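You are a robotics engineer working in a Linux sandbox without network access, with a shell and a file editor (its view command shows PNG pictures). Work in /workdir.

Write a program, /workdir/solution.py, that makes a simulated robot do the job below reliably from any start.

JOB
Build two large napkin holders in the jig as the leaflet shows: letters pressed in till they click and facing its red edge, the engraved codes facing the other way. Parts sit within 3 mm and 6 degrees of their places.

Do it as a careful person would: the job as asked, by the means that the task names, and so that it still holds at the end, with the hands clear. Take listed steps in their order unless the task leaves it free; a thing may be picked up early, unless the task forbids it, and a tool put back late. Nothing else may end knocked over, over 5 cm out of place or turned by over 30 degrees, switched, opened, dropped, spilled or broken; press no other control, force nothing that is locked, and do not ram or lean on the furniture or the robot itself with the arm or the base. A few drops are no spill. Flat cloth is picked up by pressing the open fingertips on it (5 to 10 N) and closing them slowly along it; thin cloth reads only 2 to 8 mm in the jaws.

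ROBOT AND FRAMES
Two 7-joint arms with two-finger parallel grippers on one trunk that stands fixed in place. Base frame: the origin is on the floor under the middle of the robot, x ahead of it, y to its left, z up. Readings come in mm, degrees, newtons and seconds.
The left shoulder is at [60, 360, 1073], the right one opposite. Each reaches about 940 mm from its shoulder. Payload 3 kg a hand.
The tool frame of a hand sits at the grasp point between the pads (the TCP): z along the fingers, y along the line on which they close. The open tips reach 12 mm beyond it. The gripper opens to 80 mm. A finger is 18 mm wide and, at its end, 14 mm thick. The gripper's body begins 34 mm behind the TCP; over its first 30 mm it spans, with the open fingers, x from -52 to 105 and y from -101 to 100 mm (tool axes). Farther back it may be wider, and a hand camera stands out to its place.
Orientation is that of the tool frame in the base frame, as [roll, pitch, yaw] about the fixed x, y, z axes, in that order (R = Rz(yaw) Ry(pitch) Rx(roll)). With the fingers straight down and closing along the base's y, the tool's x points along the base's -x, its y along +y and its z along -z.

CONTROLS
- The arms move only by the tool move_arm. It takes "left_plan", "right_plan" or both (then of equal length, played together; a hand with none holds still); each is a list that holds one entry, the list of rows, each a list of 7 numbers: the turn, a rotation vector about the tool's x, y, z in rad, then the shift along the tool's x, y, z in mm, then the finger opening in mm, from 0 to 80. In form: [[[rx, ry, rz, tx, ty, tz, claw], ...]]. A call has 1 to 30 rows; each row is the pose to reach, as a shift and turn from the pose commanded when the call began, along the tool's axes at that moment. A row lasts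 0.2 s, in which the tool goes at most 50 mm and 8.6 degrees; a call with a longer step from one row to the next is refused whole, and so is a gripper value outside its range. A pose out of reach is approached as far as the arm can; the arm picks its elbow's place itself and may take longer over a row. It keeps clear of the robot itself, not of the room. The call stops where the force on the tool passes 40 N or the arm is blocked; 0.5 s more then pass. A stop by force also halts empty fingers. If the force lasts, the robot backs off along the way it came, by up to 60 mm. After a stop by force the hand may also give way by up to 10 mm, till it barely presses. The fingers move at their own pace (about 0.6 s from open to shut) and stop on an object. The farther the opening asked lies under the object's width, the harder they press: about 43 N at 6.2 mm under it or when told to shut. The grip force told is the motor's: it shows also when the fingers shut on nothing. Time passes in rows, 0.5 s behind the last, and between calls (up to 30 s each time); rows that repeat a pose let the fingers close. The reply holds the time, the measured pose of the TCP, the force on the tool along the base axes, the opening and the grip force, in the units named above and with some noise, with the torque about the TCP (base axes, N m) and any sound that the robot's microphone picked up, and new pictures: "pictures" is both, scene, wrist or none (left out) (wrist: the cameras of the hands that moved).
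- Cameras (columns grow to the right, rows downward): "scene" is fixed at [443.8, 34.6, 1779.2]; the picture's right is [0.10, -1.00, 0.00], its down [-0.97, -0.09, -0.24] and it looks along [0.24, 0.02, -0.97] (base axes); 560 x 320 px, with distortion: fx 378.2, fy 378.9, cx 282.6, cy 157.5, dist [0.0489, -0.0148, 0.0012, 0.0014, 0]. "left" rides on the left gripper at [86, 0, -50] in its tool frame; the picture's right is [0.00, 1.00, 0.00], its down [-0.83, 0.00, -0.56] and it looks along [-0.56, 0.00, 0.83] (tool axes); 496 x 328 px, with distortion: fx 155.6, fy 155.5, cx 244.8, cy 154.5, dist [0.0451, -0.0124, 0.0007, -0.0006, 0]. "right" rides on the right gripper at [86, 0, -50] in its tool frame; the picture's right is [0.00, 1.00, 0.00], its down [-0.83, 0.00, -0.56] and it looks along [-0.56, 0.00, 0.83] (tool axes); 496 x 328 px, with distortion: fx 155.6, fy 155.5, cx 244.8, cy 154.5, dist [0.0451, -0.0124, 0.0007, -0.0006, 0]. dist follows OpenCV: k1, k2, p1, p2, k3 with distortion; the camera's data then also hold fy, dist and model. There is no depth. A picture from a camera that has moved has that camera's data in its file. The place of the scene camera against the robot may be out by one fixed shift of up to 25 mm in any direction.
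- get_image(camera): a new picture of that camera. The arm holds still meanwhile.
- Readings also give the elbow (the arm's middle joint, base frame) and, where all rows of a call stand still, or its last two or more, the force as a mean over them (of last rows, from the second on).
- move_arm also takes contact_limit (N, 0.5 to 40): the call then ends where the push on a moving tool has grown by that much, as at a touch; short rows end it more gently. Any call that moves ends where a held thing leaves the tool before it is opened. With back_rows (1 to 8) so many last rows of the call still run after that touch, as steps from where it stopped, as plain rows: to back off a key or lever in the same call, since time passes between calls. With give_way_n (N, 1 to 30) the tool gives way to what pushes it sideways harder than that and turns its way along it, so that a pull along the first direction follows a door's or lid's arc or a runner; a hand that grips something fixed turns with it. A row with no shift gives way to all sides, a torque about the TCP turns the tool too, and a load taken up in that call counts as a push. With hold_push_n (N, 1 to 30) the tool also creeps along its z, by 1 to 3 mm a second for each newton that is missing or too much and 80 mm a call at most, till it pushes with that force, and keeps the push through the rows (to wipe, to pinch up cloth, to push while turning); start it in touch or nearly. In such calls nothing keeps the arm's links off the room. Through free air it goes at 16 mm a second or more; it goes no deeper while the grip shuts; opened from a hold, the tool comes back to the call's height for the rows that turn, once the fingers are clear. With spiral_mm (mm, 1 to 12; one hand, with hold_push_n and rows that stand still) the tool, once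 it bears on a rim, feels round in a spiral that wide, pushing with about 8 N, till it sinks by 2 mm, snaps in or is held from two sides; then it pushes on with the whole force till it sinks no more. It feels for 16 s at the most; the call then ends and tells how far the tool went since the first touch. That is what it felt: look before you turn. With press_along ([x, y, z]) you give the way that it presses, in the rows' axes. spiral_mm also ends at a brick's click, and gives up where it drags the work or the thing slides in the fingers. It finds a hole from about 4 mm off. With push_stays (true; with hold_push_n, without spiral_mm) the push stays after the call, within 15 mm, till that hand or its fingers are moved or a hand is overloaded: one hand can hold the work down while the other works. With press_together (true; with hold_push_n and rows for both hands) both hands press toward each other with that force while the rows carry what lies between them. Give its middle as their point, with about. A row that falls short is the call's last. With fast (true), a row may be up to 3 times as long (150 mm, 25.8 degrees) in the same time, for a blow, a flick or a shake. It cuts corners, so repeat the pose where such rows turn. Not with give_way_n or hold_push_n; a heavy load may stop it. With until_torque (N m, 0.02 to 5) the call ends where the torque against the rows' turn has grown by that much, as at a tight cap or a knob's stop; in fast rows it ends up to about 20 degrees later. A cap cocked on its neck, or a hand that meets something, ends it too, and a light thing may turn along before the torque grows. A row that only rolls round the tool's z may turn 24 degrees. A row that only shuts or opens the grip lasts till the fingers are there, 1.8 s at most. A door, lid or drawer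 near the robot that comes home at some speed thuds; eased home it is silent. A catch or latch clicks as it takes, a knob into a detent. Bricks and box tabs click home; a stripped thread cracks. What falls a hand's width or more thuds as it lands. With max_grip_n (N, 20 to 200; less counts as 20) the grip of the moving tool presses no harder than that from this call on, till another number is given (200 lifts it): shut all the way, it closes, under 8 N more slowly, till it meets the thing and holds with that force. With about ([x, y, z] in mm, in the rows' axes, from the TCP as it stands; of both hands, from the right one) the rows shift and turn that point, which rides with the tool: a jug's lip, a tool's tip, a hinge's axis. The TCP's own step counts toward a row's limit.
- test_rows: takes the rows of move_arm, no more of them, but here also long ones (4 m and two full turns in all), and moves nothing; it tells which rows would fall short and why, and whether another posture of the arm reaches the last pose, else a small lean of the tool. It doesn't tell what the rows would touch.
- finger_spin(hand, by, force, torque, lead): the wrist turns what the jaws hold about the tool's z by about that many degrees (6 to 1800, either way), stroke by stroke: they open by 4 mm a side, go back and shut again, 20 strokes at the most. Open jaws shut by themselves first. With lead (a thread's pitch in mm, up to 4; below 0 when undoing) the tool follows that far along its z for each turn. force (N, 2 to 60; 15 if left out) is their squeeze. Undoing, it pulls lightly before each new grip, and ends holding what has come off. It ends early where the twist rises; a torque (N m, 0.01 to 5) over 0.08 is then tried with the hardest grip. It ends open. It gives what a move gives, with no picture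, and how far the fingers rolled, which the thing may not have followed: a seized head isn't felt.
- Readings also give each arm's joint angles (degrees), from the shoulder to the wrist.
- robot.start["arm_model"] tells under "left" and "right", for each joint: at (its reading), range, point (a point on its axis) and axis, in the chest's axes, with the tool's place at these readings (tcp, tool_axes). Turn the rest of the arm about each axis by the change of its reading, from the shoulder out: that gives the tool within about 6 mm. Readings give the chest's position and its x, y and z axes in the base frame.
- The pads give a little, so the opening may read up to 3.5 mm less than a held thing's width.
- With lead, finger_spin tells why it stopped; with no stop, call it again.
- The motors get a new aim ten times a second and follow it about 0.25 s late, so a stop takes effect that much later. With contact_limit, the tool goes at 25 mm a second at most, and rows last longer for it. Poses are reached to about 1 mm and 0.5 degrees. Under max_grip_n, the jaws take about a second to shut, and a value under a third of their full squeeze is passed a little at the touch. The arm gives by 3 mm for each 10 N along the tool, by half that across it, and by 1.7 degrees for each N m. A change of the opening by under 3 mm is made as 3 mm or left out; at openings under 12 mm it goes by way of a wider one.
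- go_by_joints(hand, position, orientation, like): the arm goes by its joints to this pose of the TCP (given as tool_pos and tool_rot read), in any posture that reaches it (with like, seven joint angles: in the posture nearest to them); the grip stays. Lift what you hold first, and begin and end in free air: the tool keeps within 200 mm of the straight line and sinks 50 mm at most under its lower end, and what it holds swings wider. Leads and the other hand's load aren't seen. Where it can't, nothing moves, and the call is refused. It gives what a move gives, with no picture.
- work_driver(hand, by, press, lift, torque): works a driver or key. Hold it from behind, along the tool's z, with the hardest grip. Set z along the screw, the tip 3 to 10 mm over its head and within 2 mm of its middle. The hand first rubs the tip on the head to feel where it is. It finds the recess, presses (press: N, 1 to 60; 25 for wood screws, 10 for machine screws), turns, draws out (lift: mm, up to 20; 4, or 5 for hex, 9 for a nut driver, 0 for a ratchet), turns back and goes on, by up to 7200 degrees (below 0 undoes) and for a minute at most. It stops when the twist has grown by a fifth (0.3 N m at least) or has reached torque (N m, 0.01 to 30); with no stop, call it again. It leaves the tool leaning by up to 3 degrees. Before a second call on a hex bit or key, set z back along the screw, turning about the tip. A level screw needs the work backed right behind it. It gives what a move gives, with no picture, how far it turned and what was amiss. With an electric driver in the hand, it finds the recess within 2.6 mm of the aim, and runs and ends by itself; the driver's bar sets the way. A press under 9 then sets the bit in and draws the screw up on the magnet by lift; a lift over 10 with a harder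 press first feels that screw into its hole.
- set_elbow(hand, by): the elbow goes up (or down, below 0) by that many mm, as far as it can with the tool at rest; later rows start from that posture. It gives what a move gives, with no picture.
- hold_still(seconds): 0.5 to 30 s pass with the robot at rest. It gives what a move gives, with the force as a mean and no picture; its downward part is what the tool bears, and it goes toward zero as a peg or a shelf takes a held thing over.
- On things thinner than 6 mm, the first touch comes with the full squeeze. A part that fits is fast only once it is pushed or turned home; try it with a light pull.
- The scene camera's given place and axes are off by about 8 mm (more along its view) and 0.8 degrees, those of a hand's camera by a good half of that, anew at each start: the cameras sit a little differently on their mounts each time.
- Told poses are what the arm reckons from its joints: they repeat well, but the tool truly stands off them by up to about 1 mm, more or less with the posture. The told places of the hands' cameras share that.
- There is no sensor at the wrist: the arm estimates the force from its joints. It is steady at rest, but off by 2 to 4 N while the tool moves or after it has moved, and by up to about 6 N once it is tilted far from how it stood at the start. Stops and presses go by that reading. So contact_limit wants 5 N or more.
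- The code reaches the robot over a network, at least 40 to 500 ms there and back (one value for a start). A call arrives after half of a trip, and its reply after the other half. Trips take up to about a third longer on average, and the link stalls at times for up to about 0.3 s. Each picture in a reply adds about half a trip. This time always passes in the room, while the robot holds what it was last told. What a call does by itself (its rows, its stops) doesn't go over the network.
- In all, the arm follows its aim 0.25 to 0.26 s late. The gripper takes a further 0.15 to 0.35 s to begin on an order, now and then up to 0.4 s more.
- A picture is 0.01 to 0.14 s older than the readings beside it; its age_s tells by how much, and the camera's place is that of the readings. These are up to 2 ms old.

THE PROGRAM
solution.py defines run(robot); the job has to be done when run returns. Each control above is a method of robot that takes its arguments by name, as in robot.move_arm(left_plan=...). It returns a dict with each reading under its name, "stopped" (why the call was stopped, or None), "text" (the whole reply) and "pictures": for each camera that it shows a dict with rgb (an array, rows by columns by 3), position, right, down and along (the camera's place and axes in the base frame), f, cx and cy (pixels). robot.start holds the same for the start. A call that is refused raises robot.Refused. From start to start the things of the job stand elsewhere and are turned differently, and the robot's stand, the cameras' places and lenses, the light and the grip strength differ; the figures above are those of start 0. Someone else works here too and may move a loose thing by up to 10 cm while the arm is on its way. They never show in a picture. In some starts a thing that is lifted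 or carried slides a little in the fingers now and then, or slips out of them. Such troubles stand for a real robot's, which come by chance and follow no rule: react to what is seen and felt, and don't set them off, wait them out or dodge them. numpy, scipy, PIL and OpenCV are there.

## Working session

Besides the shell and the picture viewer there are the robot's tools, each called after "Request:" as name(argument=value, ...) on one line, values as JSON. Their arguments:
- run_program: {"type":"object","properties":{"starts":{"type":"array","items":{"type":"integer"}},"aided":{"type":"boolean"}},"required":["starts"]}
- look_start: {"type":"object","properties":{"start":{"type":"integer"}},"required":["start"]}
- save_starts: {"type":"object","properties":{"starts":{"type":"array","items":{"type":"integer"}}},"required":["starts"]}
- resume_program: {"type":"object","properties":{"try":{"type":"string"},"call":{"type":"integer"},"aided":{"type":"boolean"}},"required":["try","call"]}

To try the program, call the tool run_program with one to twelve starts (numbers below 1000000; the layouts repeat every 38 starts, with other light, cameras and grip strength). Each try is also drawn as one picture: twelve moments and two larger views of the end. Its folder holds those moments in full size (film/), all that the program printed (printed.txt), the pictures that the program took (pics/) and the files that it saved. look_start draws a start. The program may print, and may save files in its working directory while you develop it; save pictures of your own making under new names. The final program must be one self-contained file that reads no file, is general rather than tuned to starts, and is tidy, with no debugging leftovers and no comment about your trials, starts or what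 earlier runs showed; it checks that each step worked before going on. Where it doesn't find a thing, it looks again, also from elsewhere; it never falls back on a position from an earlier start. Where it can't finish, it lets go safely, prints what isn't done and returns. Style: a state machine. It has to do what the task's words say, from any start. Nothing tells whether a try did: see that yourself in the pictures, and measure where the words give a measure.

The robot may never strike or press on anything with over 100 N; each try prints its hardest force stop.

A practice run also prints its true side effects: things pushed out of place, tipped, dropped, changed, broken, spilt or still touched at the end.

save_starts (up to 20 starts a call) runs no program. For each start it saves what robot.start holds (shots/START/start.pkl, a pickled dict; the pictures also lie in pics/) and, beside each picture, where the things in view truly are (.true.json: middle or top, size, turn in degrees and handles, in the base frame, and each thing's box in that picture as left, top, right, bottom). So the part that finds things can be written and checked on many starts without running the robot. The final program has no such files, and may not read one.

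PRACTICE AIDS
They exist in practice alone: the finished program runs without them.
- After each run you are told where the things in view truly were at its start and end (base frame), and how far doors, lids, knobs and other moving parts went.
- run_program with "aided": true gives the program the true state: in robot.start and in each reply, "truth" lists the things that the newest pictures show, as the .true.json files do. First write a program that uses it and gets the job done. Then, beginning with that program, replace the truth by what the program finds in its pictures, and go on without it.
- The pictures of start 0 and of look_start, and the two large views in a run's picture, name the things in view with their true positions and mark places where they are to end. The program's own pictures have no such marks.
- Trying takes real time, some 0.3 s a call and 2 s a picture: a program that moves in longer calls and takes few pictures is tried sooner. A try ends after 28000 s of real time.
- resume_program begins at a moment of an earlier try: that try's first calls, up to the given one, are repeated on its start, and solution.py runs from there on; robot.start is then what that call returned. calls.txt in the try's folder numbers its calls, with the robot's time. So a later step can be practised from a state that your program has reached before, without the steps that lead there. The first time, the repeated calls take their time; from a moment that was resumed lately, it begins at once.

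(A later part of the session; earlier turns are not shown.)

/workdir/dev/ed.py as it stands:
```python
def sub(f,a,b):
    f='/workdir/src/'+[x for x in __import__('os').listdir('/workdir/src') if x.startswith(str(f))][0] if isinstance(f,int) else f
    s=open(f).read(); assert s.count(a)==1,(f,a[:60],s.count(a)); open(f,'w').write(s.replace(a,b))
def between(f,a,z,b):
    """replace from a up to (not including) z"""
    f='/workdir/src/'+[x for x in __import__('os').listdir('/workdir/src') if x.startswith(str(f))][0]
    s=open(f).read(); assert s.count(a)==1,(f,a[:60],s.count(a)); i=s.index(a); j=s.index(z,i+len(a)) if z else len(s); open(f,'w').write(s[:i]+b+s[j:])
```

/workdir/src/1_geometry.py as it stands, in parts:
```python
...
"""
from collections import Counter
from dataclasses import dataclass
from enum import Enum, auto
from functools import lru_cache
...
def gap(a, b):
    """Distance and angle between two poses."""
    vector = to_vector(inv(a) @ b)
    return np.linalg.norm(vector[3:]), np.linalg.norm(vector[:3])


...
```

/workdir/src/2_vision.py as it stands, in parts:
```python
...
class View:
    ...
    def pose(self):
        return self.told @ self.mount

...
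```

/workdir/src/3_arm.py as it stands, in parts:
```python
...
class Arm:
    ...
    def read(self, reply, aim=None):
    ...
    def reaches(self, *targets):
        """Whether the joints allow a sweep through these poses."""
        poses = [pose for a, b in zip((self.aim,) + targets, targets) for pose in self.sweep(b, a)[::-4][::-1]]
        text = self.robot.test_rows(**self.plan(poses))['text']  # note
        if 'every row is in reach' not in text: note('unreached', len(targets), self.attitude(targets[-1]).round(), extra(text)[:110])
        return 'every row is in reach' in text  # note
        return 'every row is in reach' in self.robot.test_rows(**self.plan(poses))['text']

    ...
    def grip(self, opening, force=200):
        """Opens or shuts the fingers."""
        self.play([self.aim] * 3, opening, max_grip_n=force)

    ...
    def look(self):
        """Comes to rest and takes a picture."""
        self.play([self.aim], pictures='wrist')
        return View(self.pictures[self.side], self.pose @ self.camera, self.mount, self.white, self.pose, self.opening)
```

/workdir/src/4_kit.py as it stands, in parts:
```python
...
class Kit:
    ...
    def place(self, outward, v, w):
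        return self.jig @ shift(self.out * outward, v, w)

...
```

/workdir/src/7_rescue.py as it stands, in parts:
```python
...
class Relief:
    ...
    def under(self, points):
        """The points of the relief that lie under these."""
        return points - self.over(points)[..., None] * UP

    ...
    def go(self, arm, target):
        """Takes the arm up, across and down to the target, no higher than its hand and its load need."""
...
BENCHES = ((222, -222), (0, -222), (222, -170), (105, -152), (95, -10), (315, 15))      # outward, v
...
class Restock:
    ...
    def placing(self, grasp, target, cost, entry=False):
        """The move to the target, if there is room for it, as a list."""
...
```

```bash
cd /workdir; cat src/7_rescue.py
```

```text
# ---------------------------------------------------------------- room for the hands

FURNITURE = (                   # on either side: outward, v, width, depth, top
    (95, 0, 190, 104, 0),               # the jig
    (105, -152, 155, 130, -2),          # the tray
    (315, -200.5, 105, 40, 5.5),        # the foot's stand
    (315, -110.5, 130, 45, 18),         # the rack
    (315, 22.5, 95, 85, 46),            # the block
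    (100, 240, 200, 200, 250),          # the leaflet
    (650, 0, 380, 600, 100))            # other people's things


def lattice(x, y, z, step):
    """Points on the faces of a box."""
    points = np.array(list(product(*(np.linspace(a, b, int((b - a) / step) + 2) for a, b in (x, y, z)))))
    return points[((points == points[0]) | (points == points[-1])).any(1)]


@lru_cache
def fingers(narrow, wide):
    """Points on the fingers, wherever they stand between two openings."""
    one = np.vstack([lattice((-9, 9), (narrow / 2, wide / 2 + 14), (-12, 12), 2.5),
                     lattice((-11, 11), (narrow / 2 + 7, wide / 2 + 23), (-22, -14), 4),
                     lattice((-12, 12), (narrow / 2 + 10, wide / 2 + 31), (-34, -24), 4)])
    return np.vstack([one, one * (1, -1, 1)])


HAND = np.vstack([lattice(*sides, 9) for sides in (
    ((-22, 22), (-101, 101), (-50, -34)), ((-31, 31), (-101, 101), (-107, -55)), ((-52, -29), (-17, 17), (-81, -44)),
    ((80, 100), (-12, 12), (-83, -49)), ((30, 111), (-12, 12), (-78, -62)), ((-38, 38), (-38, 38), (-260, -110)))])
WRIST = lattice((-48, 48), (-48, 48), (-48, 48), 9)


def strain(arm, tool):
    """A cost of the pose for the arm, infinite where it is beyond it."""
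    if arm.stretch(tool) > LONGEST_STRETCH - 3:
        return np.inf
    *swing, yaw = arm.attitude(tool)
    swing, bend = np.linalg.norm(swing), arm.bend(tool)
    if swing > 66 or bend < -16 or not -30 < yaw < 215:
        return np.inf
    return (swing / 20) ** 2 + max(-yaw, yaw - 170, 0) / 15 + max(8 - bend, 0) / 3


class Relief:
    """The heights of the furniture and of the parts that lie or stand still, on a grid of 1 mm."""
    CORNER, SIZE = np.array((0, -900)), (1300, 1800)

    def __init__(self, kits, parts):
        self.heights = np.zeros(self.SIZE, np.float32)
        self.add(kits[0].place(0, TABLE_EDGE + 400, TABLE), box(0, 0, 1800, 800))
        for kit in kits:
            for outward, v, width, depth, top in FURNITURE:
                self.add(kit.place(outward, v, top), box(0, 0, width, depth))
            for fence in FENCES.outlines:
                self.add(raised(kit.pocket, FENCE_HEIGHT), fence)
            for character in kit.characters:
                u, v, _ = np.subtract(*character.glyph.pins)
                self.add(character.rails @ shift(0, 0, -THICKNESS) @ turn('z', np.degrees(np.arctan2(v, u))), box(0, 0, np.hypot(u, v), 15))
        for part in parts:
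            self.add(part.pose, part.shape.outlines[0], part.shape.thickness)
        self.widened = cv2.dilate(self.heights, np.ones((9, 9)))

    def add(self, pose, outline, thickness=0.0):
        faces = [apply(pose, [(u, v, w) for u, v in outline]) for w in (0, -thickness)]
        cells = [np.round(face[:, :2] - self.CORNER).astype(np.int32)[:, ::-1] for face in faces]
        normal, top = pose[:3, 2], np.vstack(faces)[:, 2].max()
        steep = abs(normal[2]) < 0.4
        mask = np.zeros(self.SIZE, np.uint8)
        for polygon in [cv2.convexHull(np.vstack(cells))] if steep else cells:
            cv2.fillPoly(mask, [polygon], 1)
        x, y = np.nonzero(mask)
        if not steep:
            origin = faces[int(normal[2] < 0)][0]
            top = np.minimum(top, origin[2] - (np.c_[x, y] + self.CORNER - origin[:2]) @ normal[:2] / normal[2])
        self.heights[x, y] = np.maximum(self.heights[x, y], top)

    def over(self, points, wide=False):
        """How high the points are over the relief, or over all that is near them."""
        cells = np.clip(np.round(points[..., :2] - self.CORNER).astype(int), 0, np.subtract(self.SIZE, 1))
        return points[..., 2] - (self.widened if wide else self.heights)[cells[..., 0], cells[..., 1]]

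    def under(self, points):
        """The points of the relief that lie under these."""
        return points - self.over(points)[..., None] * UP

    def room(self, arm, pose, more=HAND[:0]):
        """How far the hand's body, the wrist and more points of the tool's frame are over the relief."""
        to_shoulder = (arm.shoulder - pose[:3, 3]) @ pose[:3, :3]
        wrist = WRIST + (*88 * unit(to_shoulder[:2]), -207)
        return self.over(apply(pose, np.vstack([HAND, wrist, more])), True).min()

    def go(self, arm, target):
        """Takes the arm up, across and down to the target, no higher than its hand and its load need."""
        more = fingers(round(arm.opening), round(arm.opening))
        if arm.load:
            more = np.vstack([more, apply(arm.held, arm.load.body)])
        path = [arm.aim] + arm.sweep(target)
        path = [pose for a, b in zip(path, path[1:]) for pose in line(a, b, 8, 4)]
        arm.travel(target, max(pose[2, 3] + 14 - self.room(arm, pose, more) for pose in path))

    def viewpoints(self, arm, point, distance, count, normal):
        """Poses from which the arm's camera sees the point: along the normal, and then from different sides."""
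        options = []
        for farther, yaw, tilt, aside in product((1, 1.35, 1.8), (0, 60, 120, 180), range(-25, 46, 10), (-40, -20, 0, 20, 40)):
            pose = arm.facing(shift(*point) @ AHEAD, distance * farther, yaw, tilt, 0, aside)
            ray, effort = apply(pose, arm.camera[:3, 3]) - point, strain(arm, pose)
            if (np.isfinite(effort) and self.over(point + 4 * UP + np.linspace(0.1, 1, 60)[:, None] * ray).min() > 0
                    and self.room(arm, pose, fingers(80, 80)) > 15):
                slant = min(angle_between(ray, normal), angle_between(ray, -normal))
                options.append((pose, ray, yaw, slant + 50 * farther + 3 * effort + abs(aside) / 10))
        chosen = []

        def cost(option):
            _, ray, yaw, own = option
            crowding = sum(max(40 - angle_between(ray, other[1]), 0) for other in chosen)
            return own + 2.5 * crowding + 0.08 * abs(yaw - (chosen[-1][2] if chosen else 0))

        while options and len(chosen) < count:
            chosen.append(min(options, key=cost))
        return [option[0] for option in chosen]


# ---------------------------------------------------------------- finding a part that has gone astray

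RANDOM = np.random.default_rng(0)


def covering(shape, views, maps, point, reach, floor):
    """Poses near the point and above the floor at which the shape covers the most evidence in the views."""
    scale = 5 / np.sqrt(shape.half.prod())
    face = shape.template(scale, 0)[0]
    inside = (np.argwhere(face > 0.6) - np.array(face.shape) // 2)[:, ::-1] * (1, -1) / scale
    rim = (shape.points + np.cross(UP, shape.tangents) * 0.6 / scale)[::len(shape.points) // 20, :2]
    n = len(inside)

    def score(turns, middles):
        axes = turns.as_matrix()
        points = np.einsum('nij,kj->nki', axes[..., :2], np.vstack([inside, rim])) + middles[:, None]
        total = 0.1 * np.minimum(points[:, :n, 2].min(1) - floor, 0)
        for view, image in zip(views, maps):
            facing = (axes[..., 2] * unit(view.pose[:3, 3] - middles)).sum(1)
            evidence = view.sample(image, points + (axes[..., 2] * np.sign(facing)[:, None] * shape.thickness / 2)[:, None])
            total += np.abs(facing) * (evidence[:, :n].mean(1) - 0.3 * np.maximum(evidence[:, n:], 0).mean(1))
        return total

    turns, middles = Rotation.random(20000, random_state=RANDOM), point + RANDOM.uniform(-1, 1, (20000, 3)) * (reach, reach, 0.6 * reach)
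    scores = score(turns, middles)
    for count, size in zip(np.geomspace(1500, 80, 70).astype(int), np.geomspace(1, 0.08, 70)):
        best = np.argsort(-scores)[:count]
        turns, middles, scores = turns[best], middles[best], scores[best]
        new = Rotation.from_rotvec(RANDOM.normal(0, 0.25 * size, (count, 3))) * turns, middles + RANDOM.normal(0, 0.7 * size / scale, (count, 3))
        gains = score(*new)
        better = (gains > scores)[:, None]
        turns = Rotation.from_quat(np.where(better, new[0].as_quat(), turns.as_quat()))
        middles, scores = np.where(better, new[1], middles), np.maximum(gains, scores)
    poses = []
    for k in np.argsort(-scores):
        pose = from_vector(np.r_[turns[k].as_rotvec(degrees=True), middles[k]]) @ shift(0, 0, shape.thickness / 2)
        if scores[k] > 0.05 and all(gap(pose, other)[1] > 20 or gap(pose, other)[0] > shape.half.min() for other in poses):
            poses.append(pose)
    return poses[:4]


class Search:
    """Finds the pose of a part, whichever way it lies."""

    def __init__(self, part, kits, others):
        self.part, self.kits, self.others = part, kits, others
        self.relief = Relief(kits, others)
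        self.size = part.shape.half.max()

    def run(self):
        for point in self.leads():
            if self.examine(point):
                return
        raise Failed('it was not found')

    def look_at(self, point, distance, count, normal=UP):
        kit = min(self.kits, key=lambda kit: np.linalg.norm(point - kit.arm.shoulder))
        kit.helper.park()
        views = []
        for pose in self.relief.viewpoints(kit.arm, point, distance, count, normal):
            if kit.arm.reaches(pose):
                self.relief.go(kit.arm, pose)
                kit.arm.grip(80)
                views.append(kit.arm.look())
        return views

    def evidence(self, view):
        """For each pixel 1 for the colour of the parts, -1 for others, and 0 where a known part may explain it."""
        known = np.zeros_like(view.free)
        for part in self.others:
            for w in (0, -part.shape.thickness):
                outline = view.project(apply(part.pose, [(u, v, w) for u, v in part.shape.outlines[0]]))
                if (outline[:, 0] > -900).any():
                    cv2.fillPoly(known, [np.round(outline[outline[:, 0] > -900]).astype(np.int32)], 1)
        red, yellow, light = view.hues()
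        wood = np.clip(np.min([(yellow - 0.1) / 0.2, (yellow - 1.55 * red) / 0.12, light / 0.12 - 1, (red + 0.05) / 0.06], 0), 0, 1)
        return np.minimum(2 * wood - 1, 1 - cv2.dilate(known, np.ones((7, 7)))) * view.free

    def leads(self):
        """Points at which the part may lie: where it was left, then what shows near there, then on the whole table."""
        last = self.part.pose[:3, 3]
        if self.relief.over(last) < 20:
            yield last
        u, v = np.meshgrid(np.arange(-430, 431, 3), np.arange(TABLE_EDGE + 6, 130, 3))
        ground = self.relief.under(apply(self.kits[0].jig, np.dstack([u, v, 0 * u]))) + 6 * UP
        worth = np.exp(-np.linalg.norm((ground - last)[..., :2], axis=2) / 250)
        near = apply(inv(self.kits[0].jig), last)
        spots = [self.kits[0].jig @ shift(near[0] + u, np.clip(near[1], -200, -80), 0) for u in (-50, 50)]
        everywhere = [kit.place(outward, v, 0) for kit in self.kits for outward, v in ((100, -160), (100, 10), (280, -40), (280, -190))]
        found = np.zeros(worth.shape, np.float32)
        for places in (spots, everywhere):
            for view in [view for place in places for view in self.look_at(place[:3, 3], 210, 2)]:
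                found += view.sample(np.maximum(self.evidence(view), 0), ground)
            for _ in range(4):
                merit = np.sqrt(cv2.GaussianBlur(found, (0, 0), self.size / 6)) * worth
                peak = np.unravel_index(merit.argmax(), merit.shape)
                note('lead', apply(inv(self.kits[0].jig), ground[peak]), merit[peak])
                worth *= np.linalg.norm((ground - ground[peak])[..., :2], axis=2) > self.size + 12
                yield ground[peak]

    def examine(self, point):
        """Looks closely at a point, and again from where the part's face shows. True if the part is there."""
        part, views, normal = self.part, [], UP
        for _ in range(2):
            views += self.look_at(point, 85 + 1.4 * self.size, 3, normal)
            fit = self.identify(views, point)
            if not fit:
                return False
            note('examine', part.name, desc(inv(part.home) @ fit.pose), fit.share, len(fit.marks))
            if fit.share > 0.8 and len(fit.marks) > 1:
                break
            point, normal = fit.pose[:3, 3], fit.pose[:3, 2]
        if fit.share > 0.55:
            part.pose = fit.pose
        return fit.share > 0.55

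    def identify(self, views, point):
        """The best fit of the part near the point, either way round, if there is any."""
        part, shape = self.part, self.part.shape

        def fitted(pose):
            return Fit(shape, [view for view in views if abs(view.facing(shape, pose)) > 0.3] or views, pose, (8, 8, 8, 3, 3, 3))

        def merit(fit):
            return fit.share + 0.01 * fit.holes + part.signs(fit.pose, views) - gap(fit.pose, part.home)[1] / 1e4

        floor = self.kits[0].jig[2, 3] + TABLE
        poses = covering(shape, views, [self.evidence(view) for view in views], point, 10 + self.size / 2, floor)
        if not poses:
            return None
        pose = max(map(fitted, poses), key=lambda fit: fit.share).pose
        return max((fitted(pose @ side @ turn('z', angle)) for side in (np.eye(4), shape.flip) for angle in (0, 180)), key=merit)


# ---------------------------------------------------------------- taking it back

BENCHES = ((222, -222), (0, -222), (222, -170), (105, -152), (95, -10), (315, 15))      # outward, v
LAYING_ANGLES = np.array(list(product(range(0, 181, 45), range(-56, 65, 4), (0, -20, 20))))


@dataclass
class Grasp:
    """The tool's pose, the part's pose in its frame and the width between the fingers."""
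    cost: float
    arm: Arm
    tool: np.ndarray
    held: np.ndarray
    width: float

    @property
    def fingers(self):
        return fingers(round(self.width + 2), round(self.width + 11))


@dataclass
class Move:
    """A grasp and the pose to which it takes the part. At an `entry` the part stays in the hand."""
    cost: float
    grasp: Grasp
    target: np.ndarray
    entry: bool = False

    @property
    def tool(self):
        return self.target @ inv(self.grasp.held)


class Restock:
    """Takes a part to its home or its seat, or else to a bench on which it then lies better."""

    def __init__(self, part, kits, others):
        self.part, self.arms, self.relief = part, (part.arm, part.helper), Relief(kits, others)
        self.benches = [self.relief.under(kit.place(*bench, 0)[:3, 3]) for kit in kits for bench in BENCHES]

    def run(self):
        """Makes the best move that the joints allow."""
        for arm in self.arms:
            arm.park()
        move = self.choose(self.grasps())
        if not move:
            return self.nudge()
        grasp = move.grasp
        note('move', grasp.arm.side, grasp.width, grasp.cost, move.cost, grasp.arm.attitude(grasp.tool)[[0, 1, 3]].round(), grasp.arm.attitude(move.tool)[[0, 1, 3]].round(), desc(inv(self.part.kit.jig) @ move.target).round(), move.entry)
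        self.pick_up(grasp)
        if move.entry:
            self.measure_hold(grasp.arm)
            self.relief.go(grasp.arm, raised(move.target, 25) @ inv(grasp.arm.held))
        else:
            self.lay_down(grasp.arm, move.target)

    def put_aside(self, arm):
        """Lays down the part that the arm holds: as well as can be, or else straight under the hand."""
        if arm.turned_up:
            arm.swing(raised(placed(AHEAD, arm.aim[:3, 3]), 60), up=False)
        move, pose = self.choose([Grasp(0, arm, arm.aim, arm.held, arm.opening)]), arm.aim @ arm.held
        self.lay_down(arm, move.target if move else raised(pose, -self.relief.over(apply(pose, self.part.body)).min()))

    # ------------------------------------------------------------ planning

    def grasps(self, way=(0, 0, 0)):
        """The ways to grip the part from above, if it were shifted that way. The more has gone wrong, the more chance has a say."""
        part, found = self.part, []
        for arm, (site, width, cost) in product(self.arms, part.sites()):
            pose = shift(*way) @ part.pose @ site
            centre, axis = pose[:3, 3], pose[:3, 0]
            slope = np.clip(np.degrees(np.arcsin(axis[2])), -10, 10)
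            gripped = placed(from_vector(np.r_[-slope * unit(np.cross(axis, UP)), 0, 0, 0]) @ pose, centre)
            for y, tilt in product((gripped[:3, 0], -gripped[:3, 0]), range(-56, 57, 8)):
                frame, down = shift(*centre), unit(y * y[2] - UP)
                frame[:3, :3] = np.c_[np.cross(y, down), y, down]
                frame = frame @ turn('y', tilt)
                effort = cost + abs(slope) / 4 + strain(arm, frame @ shift(0, 0, -12)) + RANDOM.normal(0, max(part.failures + part.moves / 2 - 3, 0))
                for aside in (0, -3, 3, -6, 6) if np.isfinite(effort) else ():
                    grasp = Grasp(effort + abs(aside) / 3, arm, frame @ shift(aside, 0, -9), gripped @ inv(site), width)
                    found += [grasp] * self.fits(grasp, gripped)
        return found

    def fits(self, grasp, site):
        """Raises the grasp out of what the part lies on, and rates it. True if the pads then hold the part."""
        grasp.tool = raised(grasp.tool, max(-0.4 - self.relief.over(apply(grasp.tool, grasp.fingers)).min(), 0))
        grasp.held = inv(grasp.tool) @ grasp.held
        x, _, z = apply(inv(grasp.tool) @ site, list(product((0,), (-2.2, 0, 2.2), np.linspace(-2.2, 2.2, 5)))).T
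        covered = ((np.abs(x) < 9) & (z < 11.6)).mean()
        x, y, z = apply(grasp.held, self.part.body).T
        under_fingers = (np.abs(x) < 10) & (z < 13) & (np.abs(np.abs(y) - grasp.width / 2 - 12) < 9)
        if covered < 0.35 or (under_fingers | (np.abs(x) < 30) & (z < -30)).any():
            return False
        room = self.relief.room(grasp.arm, grasp.tool)
        grasp.cost += 12 * (1 - covered) + max(15 - room, 0) / 3
        return bool(room > 3 and np.isfinite(strain(grasp.arm, grasp.tool)))

    def placing(self, grasp, target, cost, entry=False):
        """The move to the target, if there is room for it, as a list."""
        move = Move(grasp.cost + cost, grasp, target, entry)
        move.cost += strain(grasp.arm, move.tool)
        if not np.isfinite(move.cost):
            return []
        drop = max(-self.relief.over(apply(move.tool, grasp.fingers)).min(), 0)
        move.target = raised(target, drop)
        room = self.relief.room(grasp.arm, move.tool)
        move.cost += 3 * drop + max(15 - room, 0) / 3
        return [move] if drop < 2.5 and room > 3 else []

    def benching(self, grasp, orientation, cost):
        """The moves that let the part go in that orientation, where it is free to fall flat on a bench."""
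        part, moves = self.part, []
        flat = aligned(orientation, 2, UP if orientation[2, 2] > -0.5 else -UP)
        pivot = part.body[apply(orientation, part.body)[:, 2].argmin()]
        for bench in self.benches:
            lying = placed(flat, bench)
            heights = self.relief.under(apply(lying, part.body))[:, 2] - bench[2]
            if heights.max() < part.shape.half.max() / 8 and heights.min() > -100:
                target = shift(*apply(lying, pivot) - apply(orientation, pivot)) @ orientation
                target = raised(target, -self.relief.over(apply(target, part.body)).min())
                moves += self.placing(grasp, target, cost + np.linalg.norm(bench - part.pose[:3, 3]) / 60)
        return moves

    def choose(self, grasps):
        """The cheapest move with one of these grasps that the joints allow, or None."""
        part, moves, tried = self.part, [], Counter()
        hands = {arm: np.array([AHEAD @ arm.hand(*angles) for angles in LAYING_ANGLES]) for arm in self.arms}
        for grasp in grasps:
            moves += self.placing(grasp, part.home, 2 * (grasp.arm is part.helper))
            for target, cost in part.entries() if grasp.arm is part.arm and not part.arm.load else ():
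                moves += self.placing(grasp, target, cost, True)
        left = np.reshape([part.remaining(hands[grasp.arm] @ grasp.held) for grasp in grasps], (-1, len(LAYING_ANGLES)))
        least = left + np.reshape([grasp.cost for grasp in grasps], (-1, 1)) + (LAYING_ANGLES[:, 1:] ** 2).sum(1) / 20 ** 2
        for g, k in zip(*np.unravel_index(np.argsort(least, None), least.shape)):
            if np.isinf(least[g, k]) or len(moves) > 40 and sum(move.cost < least[g, k] + 4 for move in moves) > 40:
                break
            grasp = grasps[g]
            tried[grasp.arm, k] += 1
            if tried[grasp.arm, k] < 6:
                moves += self.benching(grasp, hands[grasp.arm][k] @ grasp.held, left[g, k])
        moves.sort(key=lambda move: move.cost)
        moves = moves[:10] + moves[10::len(moves) // 20 + 1]
        return next((move for move in moves if move.grasp.arm.reaches(raised(move.grasp.tool, 50), move.grasp.tool, move.tool)), None)

    # ------------------------------------------------------------ doing

    def nudge(self):
        """Drags the part with the shut fingertips to where there is room to grip it."""
        part, drags = self.part, []
        body = apply(part.pose, part.body)
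        top = np.r_[body[body[:, 2] > np.percentile(body[:, 2], 70), :2].mean(0), body[:, 2].max()]
        for distance, angle in product((20, 45), range(0, 360, 45)):
            way = apply(turn('z', angle + RANDOM.uniform(-15, 15) * (part.moves > 2)), (distance, 0, 0))
            clearances = [self.relief.over(body + k * way).min() for k in np.linspace(0, 1, 10)]
            if min(clearances) > min(clearances[0], 0) - 2.5 and clearances[-1] < 20:
                left = min([grasp.cost for grasp in self.grasps(way - max(clearances[-1], 0) * UP)] + [60])
                for arm, yaw, tilt in product(self.arms, range(0, 181, 45), range(-32, 49, 8)):
                    place = shift(*top) @ AHEAD @ turn('z', arm.sign * yaw)
                    poses = [shift(*k * way) @ place @ arm.pinch(0, 0, 0, tilt) for k in (0, 0.5, 1)]
                    effort = max(strain(arm, pose) for pose in poses)
                    if np.isfinite(effort) and min(self.relief.room(arm, pose, fingers(0, 0) - (0, 0, 4)) for pose in poses) > 3:
                        drags.append((left + effort + distance / 10, arm, place, tilt, way))
        for _, arm, place, tilt, way in sorted(drags, key=lambda drag: drag[0])[:10]:
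            tips = arm.pinch(0, 0, 0, tilt)
            if arm.reaches(raised(place, 50) @ tips, place @ tips, shift(*way) @ place @ tips):
                note('nudge', arm.side, arm.attitude(place @ tips)[[0, 1, 3]].round(), way.round())
                arm.grip(0)
                self.relief.go(arm, raised(place, 12) @ tips)
                pressed = raised(arm.touch(place, 0, tilt), -1.5) @ tips
                arm.lean(pressed)
                arm.lean(shift(*way) @ pressed, 3)
                part.pose = shift(*way) @ part.pose
                return arm.move(raised(arm.aim, 30))
        raise Failed('there is no room to grip it')

    def pick_up(self, grasp):
        arm, above = grasp.arm, raised(grasp.tool, 3)
        arm.grip(min(grasp.width + 11, 80))
        self.relief.go(arm, raised(above, 20))
        arm.move(above, step=8)
        arm.settle(above, 0.5)
        arm.lean(raised(arm.aim, -3))
        arm.seize(self.part, grasp.tool @ grasp.held, grasp.width, 0.25 * grasp.width)
        arm.move(raised(arm.aim, 16), step=4)

    def measure_hold(self, arm):
        fit = Fit(self.part.shape, [arm.look()], arm.pose @ arm.held, (3, 4, 8, 3, 3, 0.6), 6)
        note('in hand', to_vector(inv(arm.pose @ arm.held) @ fit.pose), fit.share)
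        if fit.share > 0.7:
            arm.held = inv(arm.pose) @ fit.pose

    def lay_down(self, arm, target):
        self.relief.go(arm, raised(target, 14) @ inv(arm.held))
        self.measure_hold(arm)
        above = raised(target, 9) @ inv(arm.held)
        arm.settle(above, 0.4)
        arm.lean(raised(arm.aim, -9), 1)
        note('laid', (arm.pose - above)[2, 3] + 9, arm.force)
        arm.release(arm.opening + 12, Status.ASTRAY)
        arm.move(raised(arm.aim, 35), step=8)
```

```bash
cd /workdir; cat src/8_job.py; cat dev/dbg.py; cat dev/mk.sh; cat dev/sum1.py; cat dev/g1.py; cat dev/g11.py
```

```text
# ---------------------------------------------------------------- the job

class State(Enum):
    SURVEY = auto()             # find the jig, the cameras' mounts and the pockets
    CHOOSE = auto()             # decide which part is next
    SEARCH = auto()             # look for a part that has gone astray
    RESTOCK = auto()            # move it toward its home
    FIND = auto()               # look at the part at its home
    TAKE = auto()
    INSTALL = auto()
    RECOVER = auto()            # get clear after a step has failed
    INSPECT = auto()            # see that the plates stand upright
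    FINISH = auto()
    DONE = auto()


MOST_FAILURES, MOST_MOVES = 7, 14               # for one part


class Job:
    def __init__(self, robot):
        self.robot = robot
        self.arms = [Arm(robot, 'left'), Arm(robot, 'right')]
        self.kits, self.parts, self.faults = [], [], []
        self.part = self.failed_in = None
        self.failures = 0

    def run(self, state=State.SURVEY):
        while state is not State.DONE:
            checkpoint(self, state)  # note
            try:
                state = getattr(self, state.name.lower())()
            except (Failed, self.robot.Refused) as trouble:
                note('FAILED', state.name, self.part.name if self.part else '', trouble)
                print(f'{state.name.lower()} ({self.part.name if self.part else "the job"}): {trouble}')
                state = self.after_failure(state)
        self.report()

    def after_failure(self, state):
        self.failed_in = state
        if state is State.FINISH:
            return State.DONE
        if self.part:
            self.part.failures += 1
            return State.RECOVER if self.part.failures < MOST_FAILURES + 4 else State.FINISH
        self.failures += 1
        return state if self.failures < 3 else State.FINISH

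    def park(self):
        for arm in sorted(self.arms, key=lambda arm: not arm.turned_up):
            arm.park()

    def survey(self):
        self.park()
        for arm in self.arms:
            arm.grip(80)
        jig = find_jig(self.arms[0])
        self.kits = left, right = [Kit(*arms, jig) for arms in (self.arms, self.arms[::-1])]
        for kit in self.kits:
            kit.helper.park()
            kit.calibrate()
            kit.measure_pocket()
        left.list_parts(right)
        right.list_parts(left)
        self.parts = [left.foot, right.foot, left.front, right.front, *left.characters, *right.characters, left.rear, right.rear]
        return State.CHOOSE

    def choose(self):
        astray = [part for part in self.parts if part.status is Status.ASTRAY]
        ready = [part for part in self.parts if part.status is Status.WAITING and (not part.needs or part.needs.status is Status.FITTED)]
        self.part = next(iter(astray + ready), None)
        return State.SEARCH if astray else State.FIND if ready else State.INSPECT

    def others(self):
        """The parts whose places are known."""
        return [part for part in self.parts if part.status in (Status.WAITING, Status.FITTED)]

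    def search(self):
        part = self.part
        self.park()
        part.recheck()
        if part.status is Status.ASTRAY:
            Search(part, self.kits, self.others()).run()
            part.classify()
        if part.status is Status.ASTRAY and part.moves >= MOST_MOVES:
            part.status = Status.LEFT
        return State.RESTOCK if part.status is Status.ASTRAY else State.CHOOSE

    def restock(self):
        self.part.moves += 1
        Restock(self.part, self.kits, self.others()).run()
        return State.INSTALL if self.part.status is Status.HELD else State.SEARCH

    def find(self):
        self.part.find()
        return State.TAKE

    def take(self):
        self.part.take()
        return State.INSTALL

    def install(self):
        self.part.install()
        return State.CHOOSE

    def recover(self):
        part = self.part
        part.back_off()
        again = self.failed_in is State.INSTALL and part.failures % part.tries_per_grip and part.failures < MOST_FAILURES
        for arm in self.arms:
            if arm.load and again:
                return State.INSTALL
            if arm.load:
                Restock(part, self.kits, self.others()).put_aside(arm)
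        if part.failures >= MOST_FAILURES and part.status is not Status.FITTED:
            part.status = Status.LEFT
        return State.CHOOSE

    def inspect(self):
        for kit in self.kits:
            plates = [plate for plate in (kit.front, kit.rear) if plate.status is Status.FITTED]
            for attempt in range(3 if plates else 0):
                view = kit.overhead()
                self.faults += [f'the {plate.name} is not seen in its slots' for plate in plates if not plate.stands(view)]
                plates = [plate for plate in plates if abs(plate.lean(plate.pose)) > (2.4 if attempt else 1.6)]
                if not plates:
                    break
                for plate in plates:
                    if attempt < 2:
                        plate.straighten()
                    else:
                        self.faults.append(f'the {plate.name} leans')
        return State.FINISH

    def finish(self):
        self.park()
        return State.DONE

    def report(self):
        faults = [f'the {part.name} is not fitted' for part in self.parts if part.status is not Status.FITTED] + self.faults
        if not self.parts:
            faults.append('nothing was built')
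        print('Not done: ' + '; '.join(faults) if faults else 'Both napkin holders are built.')


def run(robot):
    Job(robot).run()


# ---- debug
import pickle, base64, io, time
np.set_printoptions(precision=2,suppress=True,linewidth=200)
_print=print
def print(*a):
    if not str(a[0]).endswith('XX') and ('):' not in str(a[0]) or globals().get('LOUD')): _print(*a)
def desc(p): return np.r_[p[:3,3],Rotation.from_matrix(p[:3,:3]).as_euler('xyz',degrees=True)]
def extra(text):
    return ' | '.join(l for l in text.split('\n') if l.strip() and not any(l.startswith(k) for k in ('stops so far','time_s','left_','right_','chest','left joints','right joints')))
LOG=[]; CHECK={}; CALLS=[0]; OUT=[]; HOOK={}
def note(*a): OUT.append(f'[{CALLS[0]},{len(LOG)-1}] '+' '.join('%.2f'%x if isinstance(x,float) else str(x) for x in a))
class Counting:
    def __init__(s,r): s.r=r; s.start=r.start; s.Refused=r.Refused; s.t=r.start['time_s']; s.dt=0
    def __getattr__(s,n):
        def call(**k):
            reply=getattr(s.r,n)(**k); CALLS[0]+=1; s.last=reply
            if 'time_s' in reply and n!='get_image': s.dt=reply['time_s']-s.t; s.t=reply['time_s']; s.gf={h:reply[h+'_gripper_force'] for h in ('left','right')}
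            t=extra(reply.get('text',''))
            if n not in('get_image','test_rows') and t and 'changed by as much' not in t and t!='heard: snap': note('  !',n,t[:200])
            return reply
        return call
_look=Arm.look
def look(self):
    v=_look(self); reply=self.robot.last
    LOG.append(dict(side=self.side,cam=dict(reply['pictures'][self.side]),pose=self.pose,w=self.opening,mount=self.mount,white=self.white,told=v.told,truth=reply.get('truth'),call=CALLS[0],q=self.joints))
    v.idx=len(LOG)-1; v.truth=reply.get('truth') or []
    return v
Arm.look=look
def truths(a,names=('digit','letter')):
    if not globals().get('TRUTHS'): return []
    return [(t['name'][-5:],t['centre'],t['yaw'],t['tilt']) for t in a.look().truth if any(n in t['name'] for n in names) and t['centre'][2]>765]
_move=Arm.move
def move(self,*t,**k):
    try: return _move(self,*t,**k)
    except Failed:
        note('MOVE FAILED target',desc(t[-1]),'at',desc(self.pose),'q',self.joints); raise
Arm.move=move
def freeze(job):
    """The job's state as plain data, with references to its objects, shapes and enums by name."""
    objs=[job,*job.arms,*job.kits,*job.parts]; G={id(v):k for k,v in globals().items() if isinstance(v,Shape)}
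    def enc(v):
        for i,o in enumerate(objs):
            if v is o: return ('@obj',i)
        if id(v) in G: return ('@glob',G[id(v)])
        if isinstance(v,Enum): return ('@enum',v.name)
        if isinstance(v,Glyph): return ('@glyph',GLYPHS.index(v))
        if isinstance(v,(list,tuple)): return [enc(x) for x in v]
        return v
    return [(type(o).__name__,{k:enc(v) for k,v in vars(o).items() if k not in('robot','rescue','pictures')}) for o in objs]
def thaw(data,robot):
    objs=[object.__new__(globals()[n]) for n,_ in data]
    def dec(v):
        if isinstance(v,list): return [dec(x) for x in v]
        if isinstance(v,tuple): return {'@obj':lambda i:objs[i],'@glob':lambda k:globals()[k],'@enum':lambda k:Status.__members__.get(k) or State[k],'@glyph':lambda i:GLYPHS[i]}[v[0]](v[1])
        return v
    for o,(n,d) in zip(objs,data):
        vars(o).update({k:dec(v) for k,v in d.items()})
        if n in('Job','Arm'): o.robot=robot
    for o in objs:
        if isinstance(o,Part) and not hasattr(o,'body'):
            o.moves=0; o.body=np.vstack([o.shape.points,o.shape.points-(0,0,o.shape.thickness)]+([o.glyph.pins-(0,0,PIN_LENGTH)] if isinstance(o,Character) else []))
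            if isinstance(o,Plate): o.block=o.kit.other.place(315,22.5,51.3)
            if isinstance(o,DrilledPlate): o.home=o.block
    return objs[0]
class Stop(Exception): pass
def checkpoint(job,state):
    name=state.name+(':'+job.part.name.replace(' ','_') if job.part and state.name not in('CHOOSE','INSPECT','FINISH') else '')
    if state.name!='CHOOSE':
        while name in CHECK: name+='+'
        CHECK[name]=(CALLS[0],state.name,freeze(job))
        note('==',name,'%.0f'%job.robot.t)
        if name==globals().get('TO'): raise Stop
        if 'check' in HOOK: HOOK['check'](job,state)
def main(robot):
    if 'STATE' in globals():
        CALLS[0],state,data=pickle.loads(base64.b64decode(STATE)); job=thaw(data,robot)
        job.run(State[state])
    else: Job(robot).run()
def run(robot):
    try: main(Counting(robot))
    except Stop: print('stopped')
    finally:
        pickle.dump(LOG,open('log.pkl','wb')); pickle.dump(CHECK,open('check.pkl','wb')); open('notes.txt','w').write('\n'.join(OUT)+'\n')
#!/bin/bash
# mk.sh [files] : solution.py from src + debug + files
cd /workdir; cat src/[1-9]_*.py dev/dbg.py "$@" > solution.py; python3 -m py_compile solution.py && echo ok
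import sys,glob,re
ALL=len(sys.argv)>2
for d in sorted(glob.glob(f'/workdir/runs/{sys.argv[1]}*')):
    print('##',d[-12:],end=' '); line=''; odd=False; last=''
    def flush():
        if odd or (ALL and '|' in line): print('\n  '+line[:330],end='')
    for l in open(d+'/notes.txt'):
        m=re.match(r'\[(\d+),(-?\d+)\] (.*)',l)
        if not m: continue
        t=m[3]
        if t.startswith('=='):
            n=t.split()[1]; last=t.split()[-1]
            if not n.startswith(('TAKE','INSTALL','RESTOCK','RECOVER')): flush(); line=n.replace('FIND:','')+':'; odd=False
        elif t.startswith('before'): a=t.split(); odd|='|' in line; line+=' |%s(%.1f,%.1f)'%(m[2],float(a[1]),float(a[2]))
        elif t.startswith('hang'): a=t.split(); line+=' %.0fN %.1f/%.1f'%(float(a[3]),float(a[5]),float(a[7]))
        elif t.startswith('push'): line+=' P'+t.split(' w ')[0].split()[-1]+('c' if 'click' in t else '-'); odd|='click' not in t
        elif t.startswith('insert'): line+=' i'; odd|=line.endswith('i i i i')
        elif t.startswith('down'): line+=' d'; odd|=line.endswith('d d d')
        elif t.startswith('MOVE FAILED'): pass
        elif t.startswith('FAILED'): line+=' <%s %s>'%(m[2],t.split()[1][:4]+' '+re.sub(r'^.*?(it |its |the (left|right) (arm|hand|wrist)|there )',r'\1',t)[:48]); odd=True
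        elif t.startswith('GATHER'): line+=' G'+re.sub(r'[ .]+',' ',t[t.find('lost'):]); odd=True
        elif t.strip().startswith('!'): line+=' !'+(re.search(r'at \d+ N',t)[0][3:] if 'its limit' in t else 'reach:'+re.search(r'\(row \d+: (.{0,25})',t)[1] if 'out of reach' in t else 'lost' if 'left the tool' in t else t.strip()[2:40]); odd=True
        elif t.startswith(('refused','off')): line+=' '+t[:3]; odd=True
        elif t.startswith('examine'): line+=' X'+t.split()[-1]
        elif t.startswith('laid'): line+=' L'+t.split()[1]
    flush(); print('\n  end',last,'s')
exec(open('/workdir/dev/lib.py').read())
import time
from multiprocessing import Pool
cv2.setNumThreads(1)
SETS=pickle.load(open('/workdir/dev/sets.pkl','rb')); REF=pickle.load(open('/workdir/dev/ref.pkl','rb')); POSES=pickle.load(open('/workdir/dev/poses.pkl','rb'))
Arm.reaches=lambda self,*t: True
def load(k):
    s=SETS[k]; job=thaw(s['job'],None); part=job.parts[s['part']]; part.status=Status.ASTRAY; part.failures=1
    for a in job.arms: a.white=REF[s['run']][a.side]; a.load=None
    if isinstance(part,EngravedPlate): part.home=part.block
    return s,job,part
def D(job,p): return '%s y%.0f t%.0f'%(apply(inv(job.kits[0].jig),p[:3,3]).round(0),heading(inv(job.kits[0].jig)@p),angle_between(p[:3,2],UP))
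def one(k):
    s,job,part=load(k)
    if POSES[k] is None: return f'{k} none'
    part.pose=POSES[k]; t0=time.time(); r=Restock(part,job.kits,job.others()); t1=time.time()
    G=r.grasps(); t2=time.time()
    m=r.choose(G); t3=time.time()
    txt=f'{k} F{job.kits[0].jig[0,3]-200:.0f} {part.name} {D(job,part.pose)} | {len(G)} {t2-t1:.1f} {t3-t2:.1f}s'
    if m: txt+=f' | {m.grasp.arm.side[0]} w{m.grasp.width:.0f} c{m.grasp.cost:.0f}/{m.cost:.0f} {m.grasp.arm.attitude(m.grasp.tool)[[0,1,3]].round()} > {m.grasp.arm.attitude(m.tool)[[0,1,3]].round()} '+('ENTRY' if m.entry else 'HOME' if gap(m.target,part.home)[0]<3 and gap(m.target,part.home)[1]<1 else D(job,m.target))
    return txt
if __name__=='__main__':
    ks=[int(a) for a in sys.argv[1:]] or range(len(SETS))
    for r in Pool(2).map(one,ks): print(r)
exec(open('/workdir/dev/g1.py').read().split('def one')[0])
def one(a):
    F,cy,out,v=a; res=[]
    s,job,part=load(0); d=shift(F+200.5,cy)[:3,3]-job.kits[0].jig[:3,3]*(1,1,0); d=shift(*(d*(1,1,0)))
    for k in job.kits: k.jig=d@k.jig; k.pocket=d@k.pocket
    for p in job.parts:
        p.pose=d@p.pose; p.home=d@p.home
        if isinstance(p,Character): p.rails=d@p.rails
    r=Restock(part,job.kits,job.others())
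    for yaw in (0,45,90):
        part.pose=shift(*r.relief.under(job.kits[0].place(out,v,0)[:3,3]))@AHEAD@turn('yz',(180,yaw)); m=r.choose(r.grasps())
        res.append(m.cost if m else 99)
    return np.round(res)
B=eval(sys.argv[1]); LY=((505,105),(505,-95),(655,-45))
R=Pool(2).map(one,[(*l,*b) for b in B for l in LY])
for i,b in enumerate(B): print(b,*R[3*i:3*i+3])
```

```bash
cd /workdir; cat > /tmp/e.py <<'EOF'
exec(open('/workdir/dev/ed.py').read())
sub(7,"BENCHES = ((222, -222), (0, -222), (222, -170), (105, -152), (95, -10), (315, 15))      # outward, v",
"""BENCHES = (                     # free places on either side: outward, v and a cost of gripping there
    (222, -224, 0), (105, -242, 2), (0, -222, 3), (222, -170, 7), (315, 15, 9), (105, -152, 16), (95, -10, 18))""")
sub(7,"self.benches = [self.relief.under(kit.place(*bench, 0)[:3, 3]) for kit in kits for bench in BENCHES]",
"self.benches = [(self.relief.under(kit.place(outward, v, 0)[:3, 3]), cost) for kit in kits for outward, v, cost in BENCHES]")
sub(7,"        for bench in self.benches:\n","        for bench, awkward in self.benches:\n")
sub(7,"                moves += self.placing(grasp, target, cost + np.linalg.norm(bench - part.pose[:3, 3]) / 60)\n",
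"""                distance, degrees = gap(part.pose, target)
                moves += self.placing(grasp, target, cost + awkward + distance / 60 + 25 * (distance < 40 and degrees < 30))
""")
sub(7,"""            if kit.arm.reaches(pose):
                self.relief.go(kit.arm, pose)
                kit.arm.grip(80)
                views.append(kit.arm.look())
""","""            with suppress(Failed):
                if kit.arm.reaches(pose):
                    self.relief.go(kit.arm, pose)
                    kit.arm.grip(80)
                    views.append(kit.arm.look())
""")
sub(1,"from collections import Counter\n","from collections import Counter\nfrom contextlib import suppress\n")
EOF
python3 /tmp/e.py; cat dev/lib.py | head -40; time python3 dev/g1.py
```

```text
import glob,pickle,json,sys
from PIL import Image, ImageDraw
exec(''.join(open(f).read() for f in sorted(glob.glob('/workdir/src/[1-9]_*.py'))+['/workdir/dev/dbg.py']))
np.set_printoptions(precision=2,suppress=True,linewidth=170)
def overlay(view,items,s=3,box_=None,gain=1.3):
    im=Image.fromarray(np.clip(view.rgb*255*gain*(0.75+.25*view.free[...,None]),0,255).astype(np.uint8)); im=im.resize((im.width*s,im.height*s),Image.BICUBIC); d=ImageDraw.Draw(im); allp=[]
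    for shape,pose in items:
        for p in view.project(apply(pose,np.vstack([shape.points,shape.holes]))):
            x,y=(p+.5)*s; d.ellipse([x-1,y-1,x+.5,y+.5],fill=(0,255,255))
            if p[0]>-500: allp.append((x,y))
    if box_ is True and allp:
        a=np.array(allp); lo=np.maximum(a.min(0)-20*s,0); hi=np.minimum(a.max(0)+20*s,im.size); im=im.crop((*lo.astype(int),*hi.astype(int)))
    return np.array(im)
def show(rows,f='/workdir/v/a.png'):
    R=[]
    for r in rows:
        H=max(i.shape[0] for i in r); R.append(np.hstack([np.pad(i,((0,H-i.shape[0]),(0,2),(0,0))) for i in r]))
    W=max(i.shape[1] for i in R); Image.fromarray(np.vstack([np.pad(i,((0,2),(0,W-i.shape[1]),(0,0))) for i in R])).save(f)
def desc(p): return np.r_[p[:3,3],Rotation.from_matrix(p[:3,:3]).as_euler('xyz',degrees=True)]
def loadlog(run):
    d=sorted(glob.glob(f'/workdir/runs/{run}*'))[0]; return pickle.load(open(d+'/log.pkl','rb'))
def mkview(l,mount=None,white=None): return View(l['cam'],l.get('told',camera_pose(l['cam'])),l['mount'] if mount is None else mount,l.get('white',np.ones(3,np.float32)) if white is None else white,l['pose'],l['w'])
def flat(view,plane,half,s,gain=1.4,step=10,pts=None):
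    im,_=view.flatten(view.rgb,plane,half,s); im=Image.fromarray(np.clip(im*255*gain,0,255).astype(np.uint8)); d=ImageDraw.Draw(im); cx,cy=im.width//2,im.height//2
    if step:
        for u in range(-int(half[0])//step*step,int(half[0])+1,step):
            for v in range(-int(half[1])//step*step,int(half[1])+1,step):
                r=1.5 if u==0 or v==0 else .6; d.ellipse([cx+u*s-r,cy-v*s-r,cx+u*s+r,cy-v*s+r],fill=(0,255,255))
            if u%(2*step)==0: d.text((cx+u*s,2),str(u),fill=(255,255,0))
        for v in range(-int(half[1])//step*step,int(half[1])+1,step):
            if v%(2*step)==0: d.text((2,cy-v*s),str(v),fill=(255,255,0))
    if pts is not None:
        for p in pts: d.ellipse([cx+p[0]*s-.8,cy-p[1]*s-.8,cx+p[0]*s+.8,cy-p[1]*s+.8],fill=(255,0,255))
    return np.array(im)
def loadjob(run,name):
    d=sorted(glob.glob(f'/workdir/runs/{run}*'))[0]; return thaw(pickle.load(open(d+'/check.pkl','rb'))[name][2],None)
0 F555 left first 8 [-117.   -8.   49.] y115 t152 | 0 0.3 0.0s
1 F555 left 5 [-109. -101.   -2.] y-110 t179 | 0 0.4 0.0s
2 F555 left last 8 [-66. -75.   1.] y101 t90 | 10 0.3 2.9s | l w6 c10/43 [  1. -16. 184.] > [  0. -24.  90.] [ 223. -212.    5.] y121 t66
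3 F555 right N [  71. -181.   13.] y-2 t0 | 1488 0.9 0.6s | r w52 c0/0 [ 0.  0. 92.] > [ 0.  0. 90.] HOME
4 F605 right 5 [ 81. -67.  -8.] y20 t180 | 7 0.3 0.5s | r w23 c22/95 [  1. -16. 175.] > [  0.   0. 135.] [ 222. -223.   -4.] y59 t164
5 F605 right last 8 [  48. -179.    9.] y-141 t175 | 1097 0.8 1.3s | r w28 c9/59 [-37. -30.  51.] > [  0. -40. 180.] [-222. -213.    2.] y90 t96
6 F605 right N [  45. -216.   10.] y-152 t27 | 1552 0.8 0.5s | r w39 c3/3 [ -8. -14. 151.] > [ 0. -5. -0.] HOME
7 F605 right first 8 [ 119. -198.    9.] y6 t44 | 217 0.4 0.3s | r w28 c5/6 [24.  4. 79.] > [-20.   0.  90.] HOME
8 F605 right last 8 [111. -77.   3.] y8 t33 | 6 0.3 0.4s | r w23 c20/41 [  5. -17. 187.] > [  0.  -8. 180.] [ 222. -216.    6.] y12 t36
9 F605 right K [ 134. -168.    9.] y-31 t12 | 126 0.3 0.1s | r w60 c14/14 [-8. -2. 75.] > [ 3.  3. 45.] HOME
10 F605 right N [  56. -142.   10.] y-33 t10 | 729 0.5 0.3s | r w39 c6/6 [ -9. -13.  33.] > [-0. -7.  0.] HOME
11 none
12 F605 left first 8 [-119. -171.   -2.] y119 t180 | 75 0.5 0.5s | l w27 c12/84 [ 0.  0. 59.] > [-0.  4.  0.] [-222. -224.   -7.] y60 t176
13 F605 left 5 [-134. -144.   18.] y40 t1 | 556 0.4 0.2s | l w28 c0/1 [  0.  -0. 130.] > [-1.  0. 90.] HOME
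14 F605 left last 8 [-119. -173.   -2.] y122 t180 | 286 0.4 1.5s | r w28 c10/66 [ 17. -27. 148.] > [  0. -52.   0.] [-105. -231.    3.] y-90 t96
15 F605 left K [-163. -129.    9.] y39 t18 | 96 0.4 0.4s | l w59 c13/14 [  0.  -0. 114.] > [18. -5. 75.] HOME
16 F605 left engraved plate [-310. -105.   66.] y0 t94 | 177 0.2 10.5s | l w27 c2/31 [ 0. 24. -0.] > [ -0. -20.   0.] [  -0. -198.   45.] y0 t50
17 F605 right N [  54. -139.   10.] y146 t10 | 645 0.6 0.2s | r w39 c5/6 [-0.  0. 34.] > [ -0.  -9. 180.] HOME
18 F605 right 5 [ 68. -85.   4.] y-57 t28 | 41 0.3 0.5s | r w30 c17/20 [ -4.  -0. 174.] > [ 22. -12. 120.] HOME
19 F605 left first 8 [-123. -161.    8.] y130 t34 | 179 0.4 0.1s | l w28 c18/19 [  7. -14. 205.] > [17. -5. 75.] HOME
20 F605 left 5 [-115.  -70.   -8.] y32 t180 | 11 0.4 0.5s | l w27 c16/89 [  0. -16. 182.] > [  0.  -0. 135.] [-222. -224.   -4.] y-16 t164
21 F605 left K [-166.  -92.    9.] y3 t15 | 42 0.5 0.2s | l w60 c17/17 [ -3.   3. 138.] > [ -2.  -2. 135.] HOME
22 F605 left N [-109. -159.   12.] y-158 t22 | 894 0.6 0.2s | l w39 c3/4 [11.  4. 22.] > [  0.   5. 180.] HOME
23 F655 left 5 [ -92. -171.   -2.] y-173 t179 | 89 0.3 0.4s | l w28 c12/64 [40.  5. 96.] > [  0. -44. 180.] [ 223. -213.    2.] y-90 t97
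24 F655 left last 8 [ -51. -198.   11.] y-161 t180 | 1465 0.7 1.6s | r w28 c8/58 [-38. -13.  71.] > [  0. -44. 180.] [-222. -213.    2.] y90 t96
25 F505 left foot [-320. -242.    9.] y177 t16 | 142 0.2 8.3s | l w58 c5/31 [-0. -6. 87.] > [-20.   4.  91.] [-112. -241.   33.] y-178 t20
26 F505 right drilled plate [-164.  -38.   12.] y1 t0 | 4 0.1 3.2s | l w27 c5/9 [-0. 24.  1.] > [ 0. 24. -0.] HOME
27 none
28 F605 right N [  57. -138.   12.] y-32 t11 | 832 0.7 0.3s | r w52 c5/5 [  7.  -4. 121.] > [12. -0. 90.] HOME
29 F555 left N [-157.  -69.    5.] y80 t4 | 1 0.4 0.5s | l w63 c25/43 [-10. -12. 140.] > [-0.  4. 45.] [-220. -225.    6.] y-15 t10
30 F605 right foot [94.  1.  1.] y-180 t180 | 112 0.1 2.6s | r w58 c0/77 [ 8. -0. 90.] > [  0. -12.  90.] [ 104. -243.    8.] y178 t166
31 F605 right engraved plate [89. 84. 75.] y42 t85 | 19 0.1 3.1s | r w6 c5/37 [-13. -10.  52.] > [-20.  -8. 136.] [  45. -177.   83.] y-24 t70
32 none
33 F506 right foot [ 314. -253.    9.] y170 t15 | 190 0.3 9.4s | l w58 c7/31 [-9. -3. 79.] > [-0. -0. 90.] [ 108. -243.   20.] y180 t11
34 F605 right engraved plate [95. 23. 59.] y1 t93 | 116 0.2 0.2s | r w6 c3/3 [ 0. -0. 89.] > [ 0.  0. 90.] ENTRY
35 F605 right drilled plate [-317.    2.   52.] y4 t0 | 0 0.1 0.0s
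36 F605 left N [-131. -152.   13.] y-136 t0 | 864 0.6 0.2s | l w39 c0/1 [ 0.  0. 44.] > [ -0.  -0. 180.] HOME
37 F655 left first 8 [-129.  -44.   11.] y64 t86 | 0 0.2 0.0s
38 F655 right last 8 [105. -78.  -4.] y98 t155 | 4 0.5 0.5s | r w28 c18/91 [  1. -16. 184.] > [-0. -0.  0.] [ 223. -222.   -7.] y-75 t174
39 F505 right first 8 [ 124. -186.    5.] y118 t90 | 140 0.3 0.6s | r w28 c3/26 [-22. -10.  65.] > [-0. 24.  0.] [ 223. -229.    3.] y-90 t42
40 F505 right last 8 [112. -94.   3.] y-120 t1 | 40 0.5 0.2s | r w27 c12/12 [ -0.  -0. 165.] > [ 0.  0. 45.] HOME
41 F605 left 5 [-117.  -75.    2.] y-53 t17 | 19 0.4 0.5s | r w30 c18/20 [  7. -15. 172.] > [  6.  -4. 120.] HOME
42 F605 right K [ 110. -180.   15.] y-80 t20 | 644 0.6 0.2s | r w60 c14/14 [  7.  -4. 123.] > [-7. -7. 45.] HOME
43 F505 right engraved plate [101.  29.  66.] y-180 t87 | 173 0.2 14.3s | r w6 c3/38 [ 0. -0. 90.] > [  0. -20.  90.] [   0. -179.   54.] y-180 t70
real	1m2.828s
user	1m42.919s
sys	0m1.022s
```

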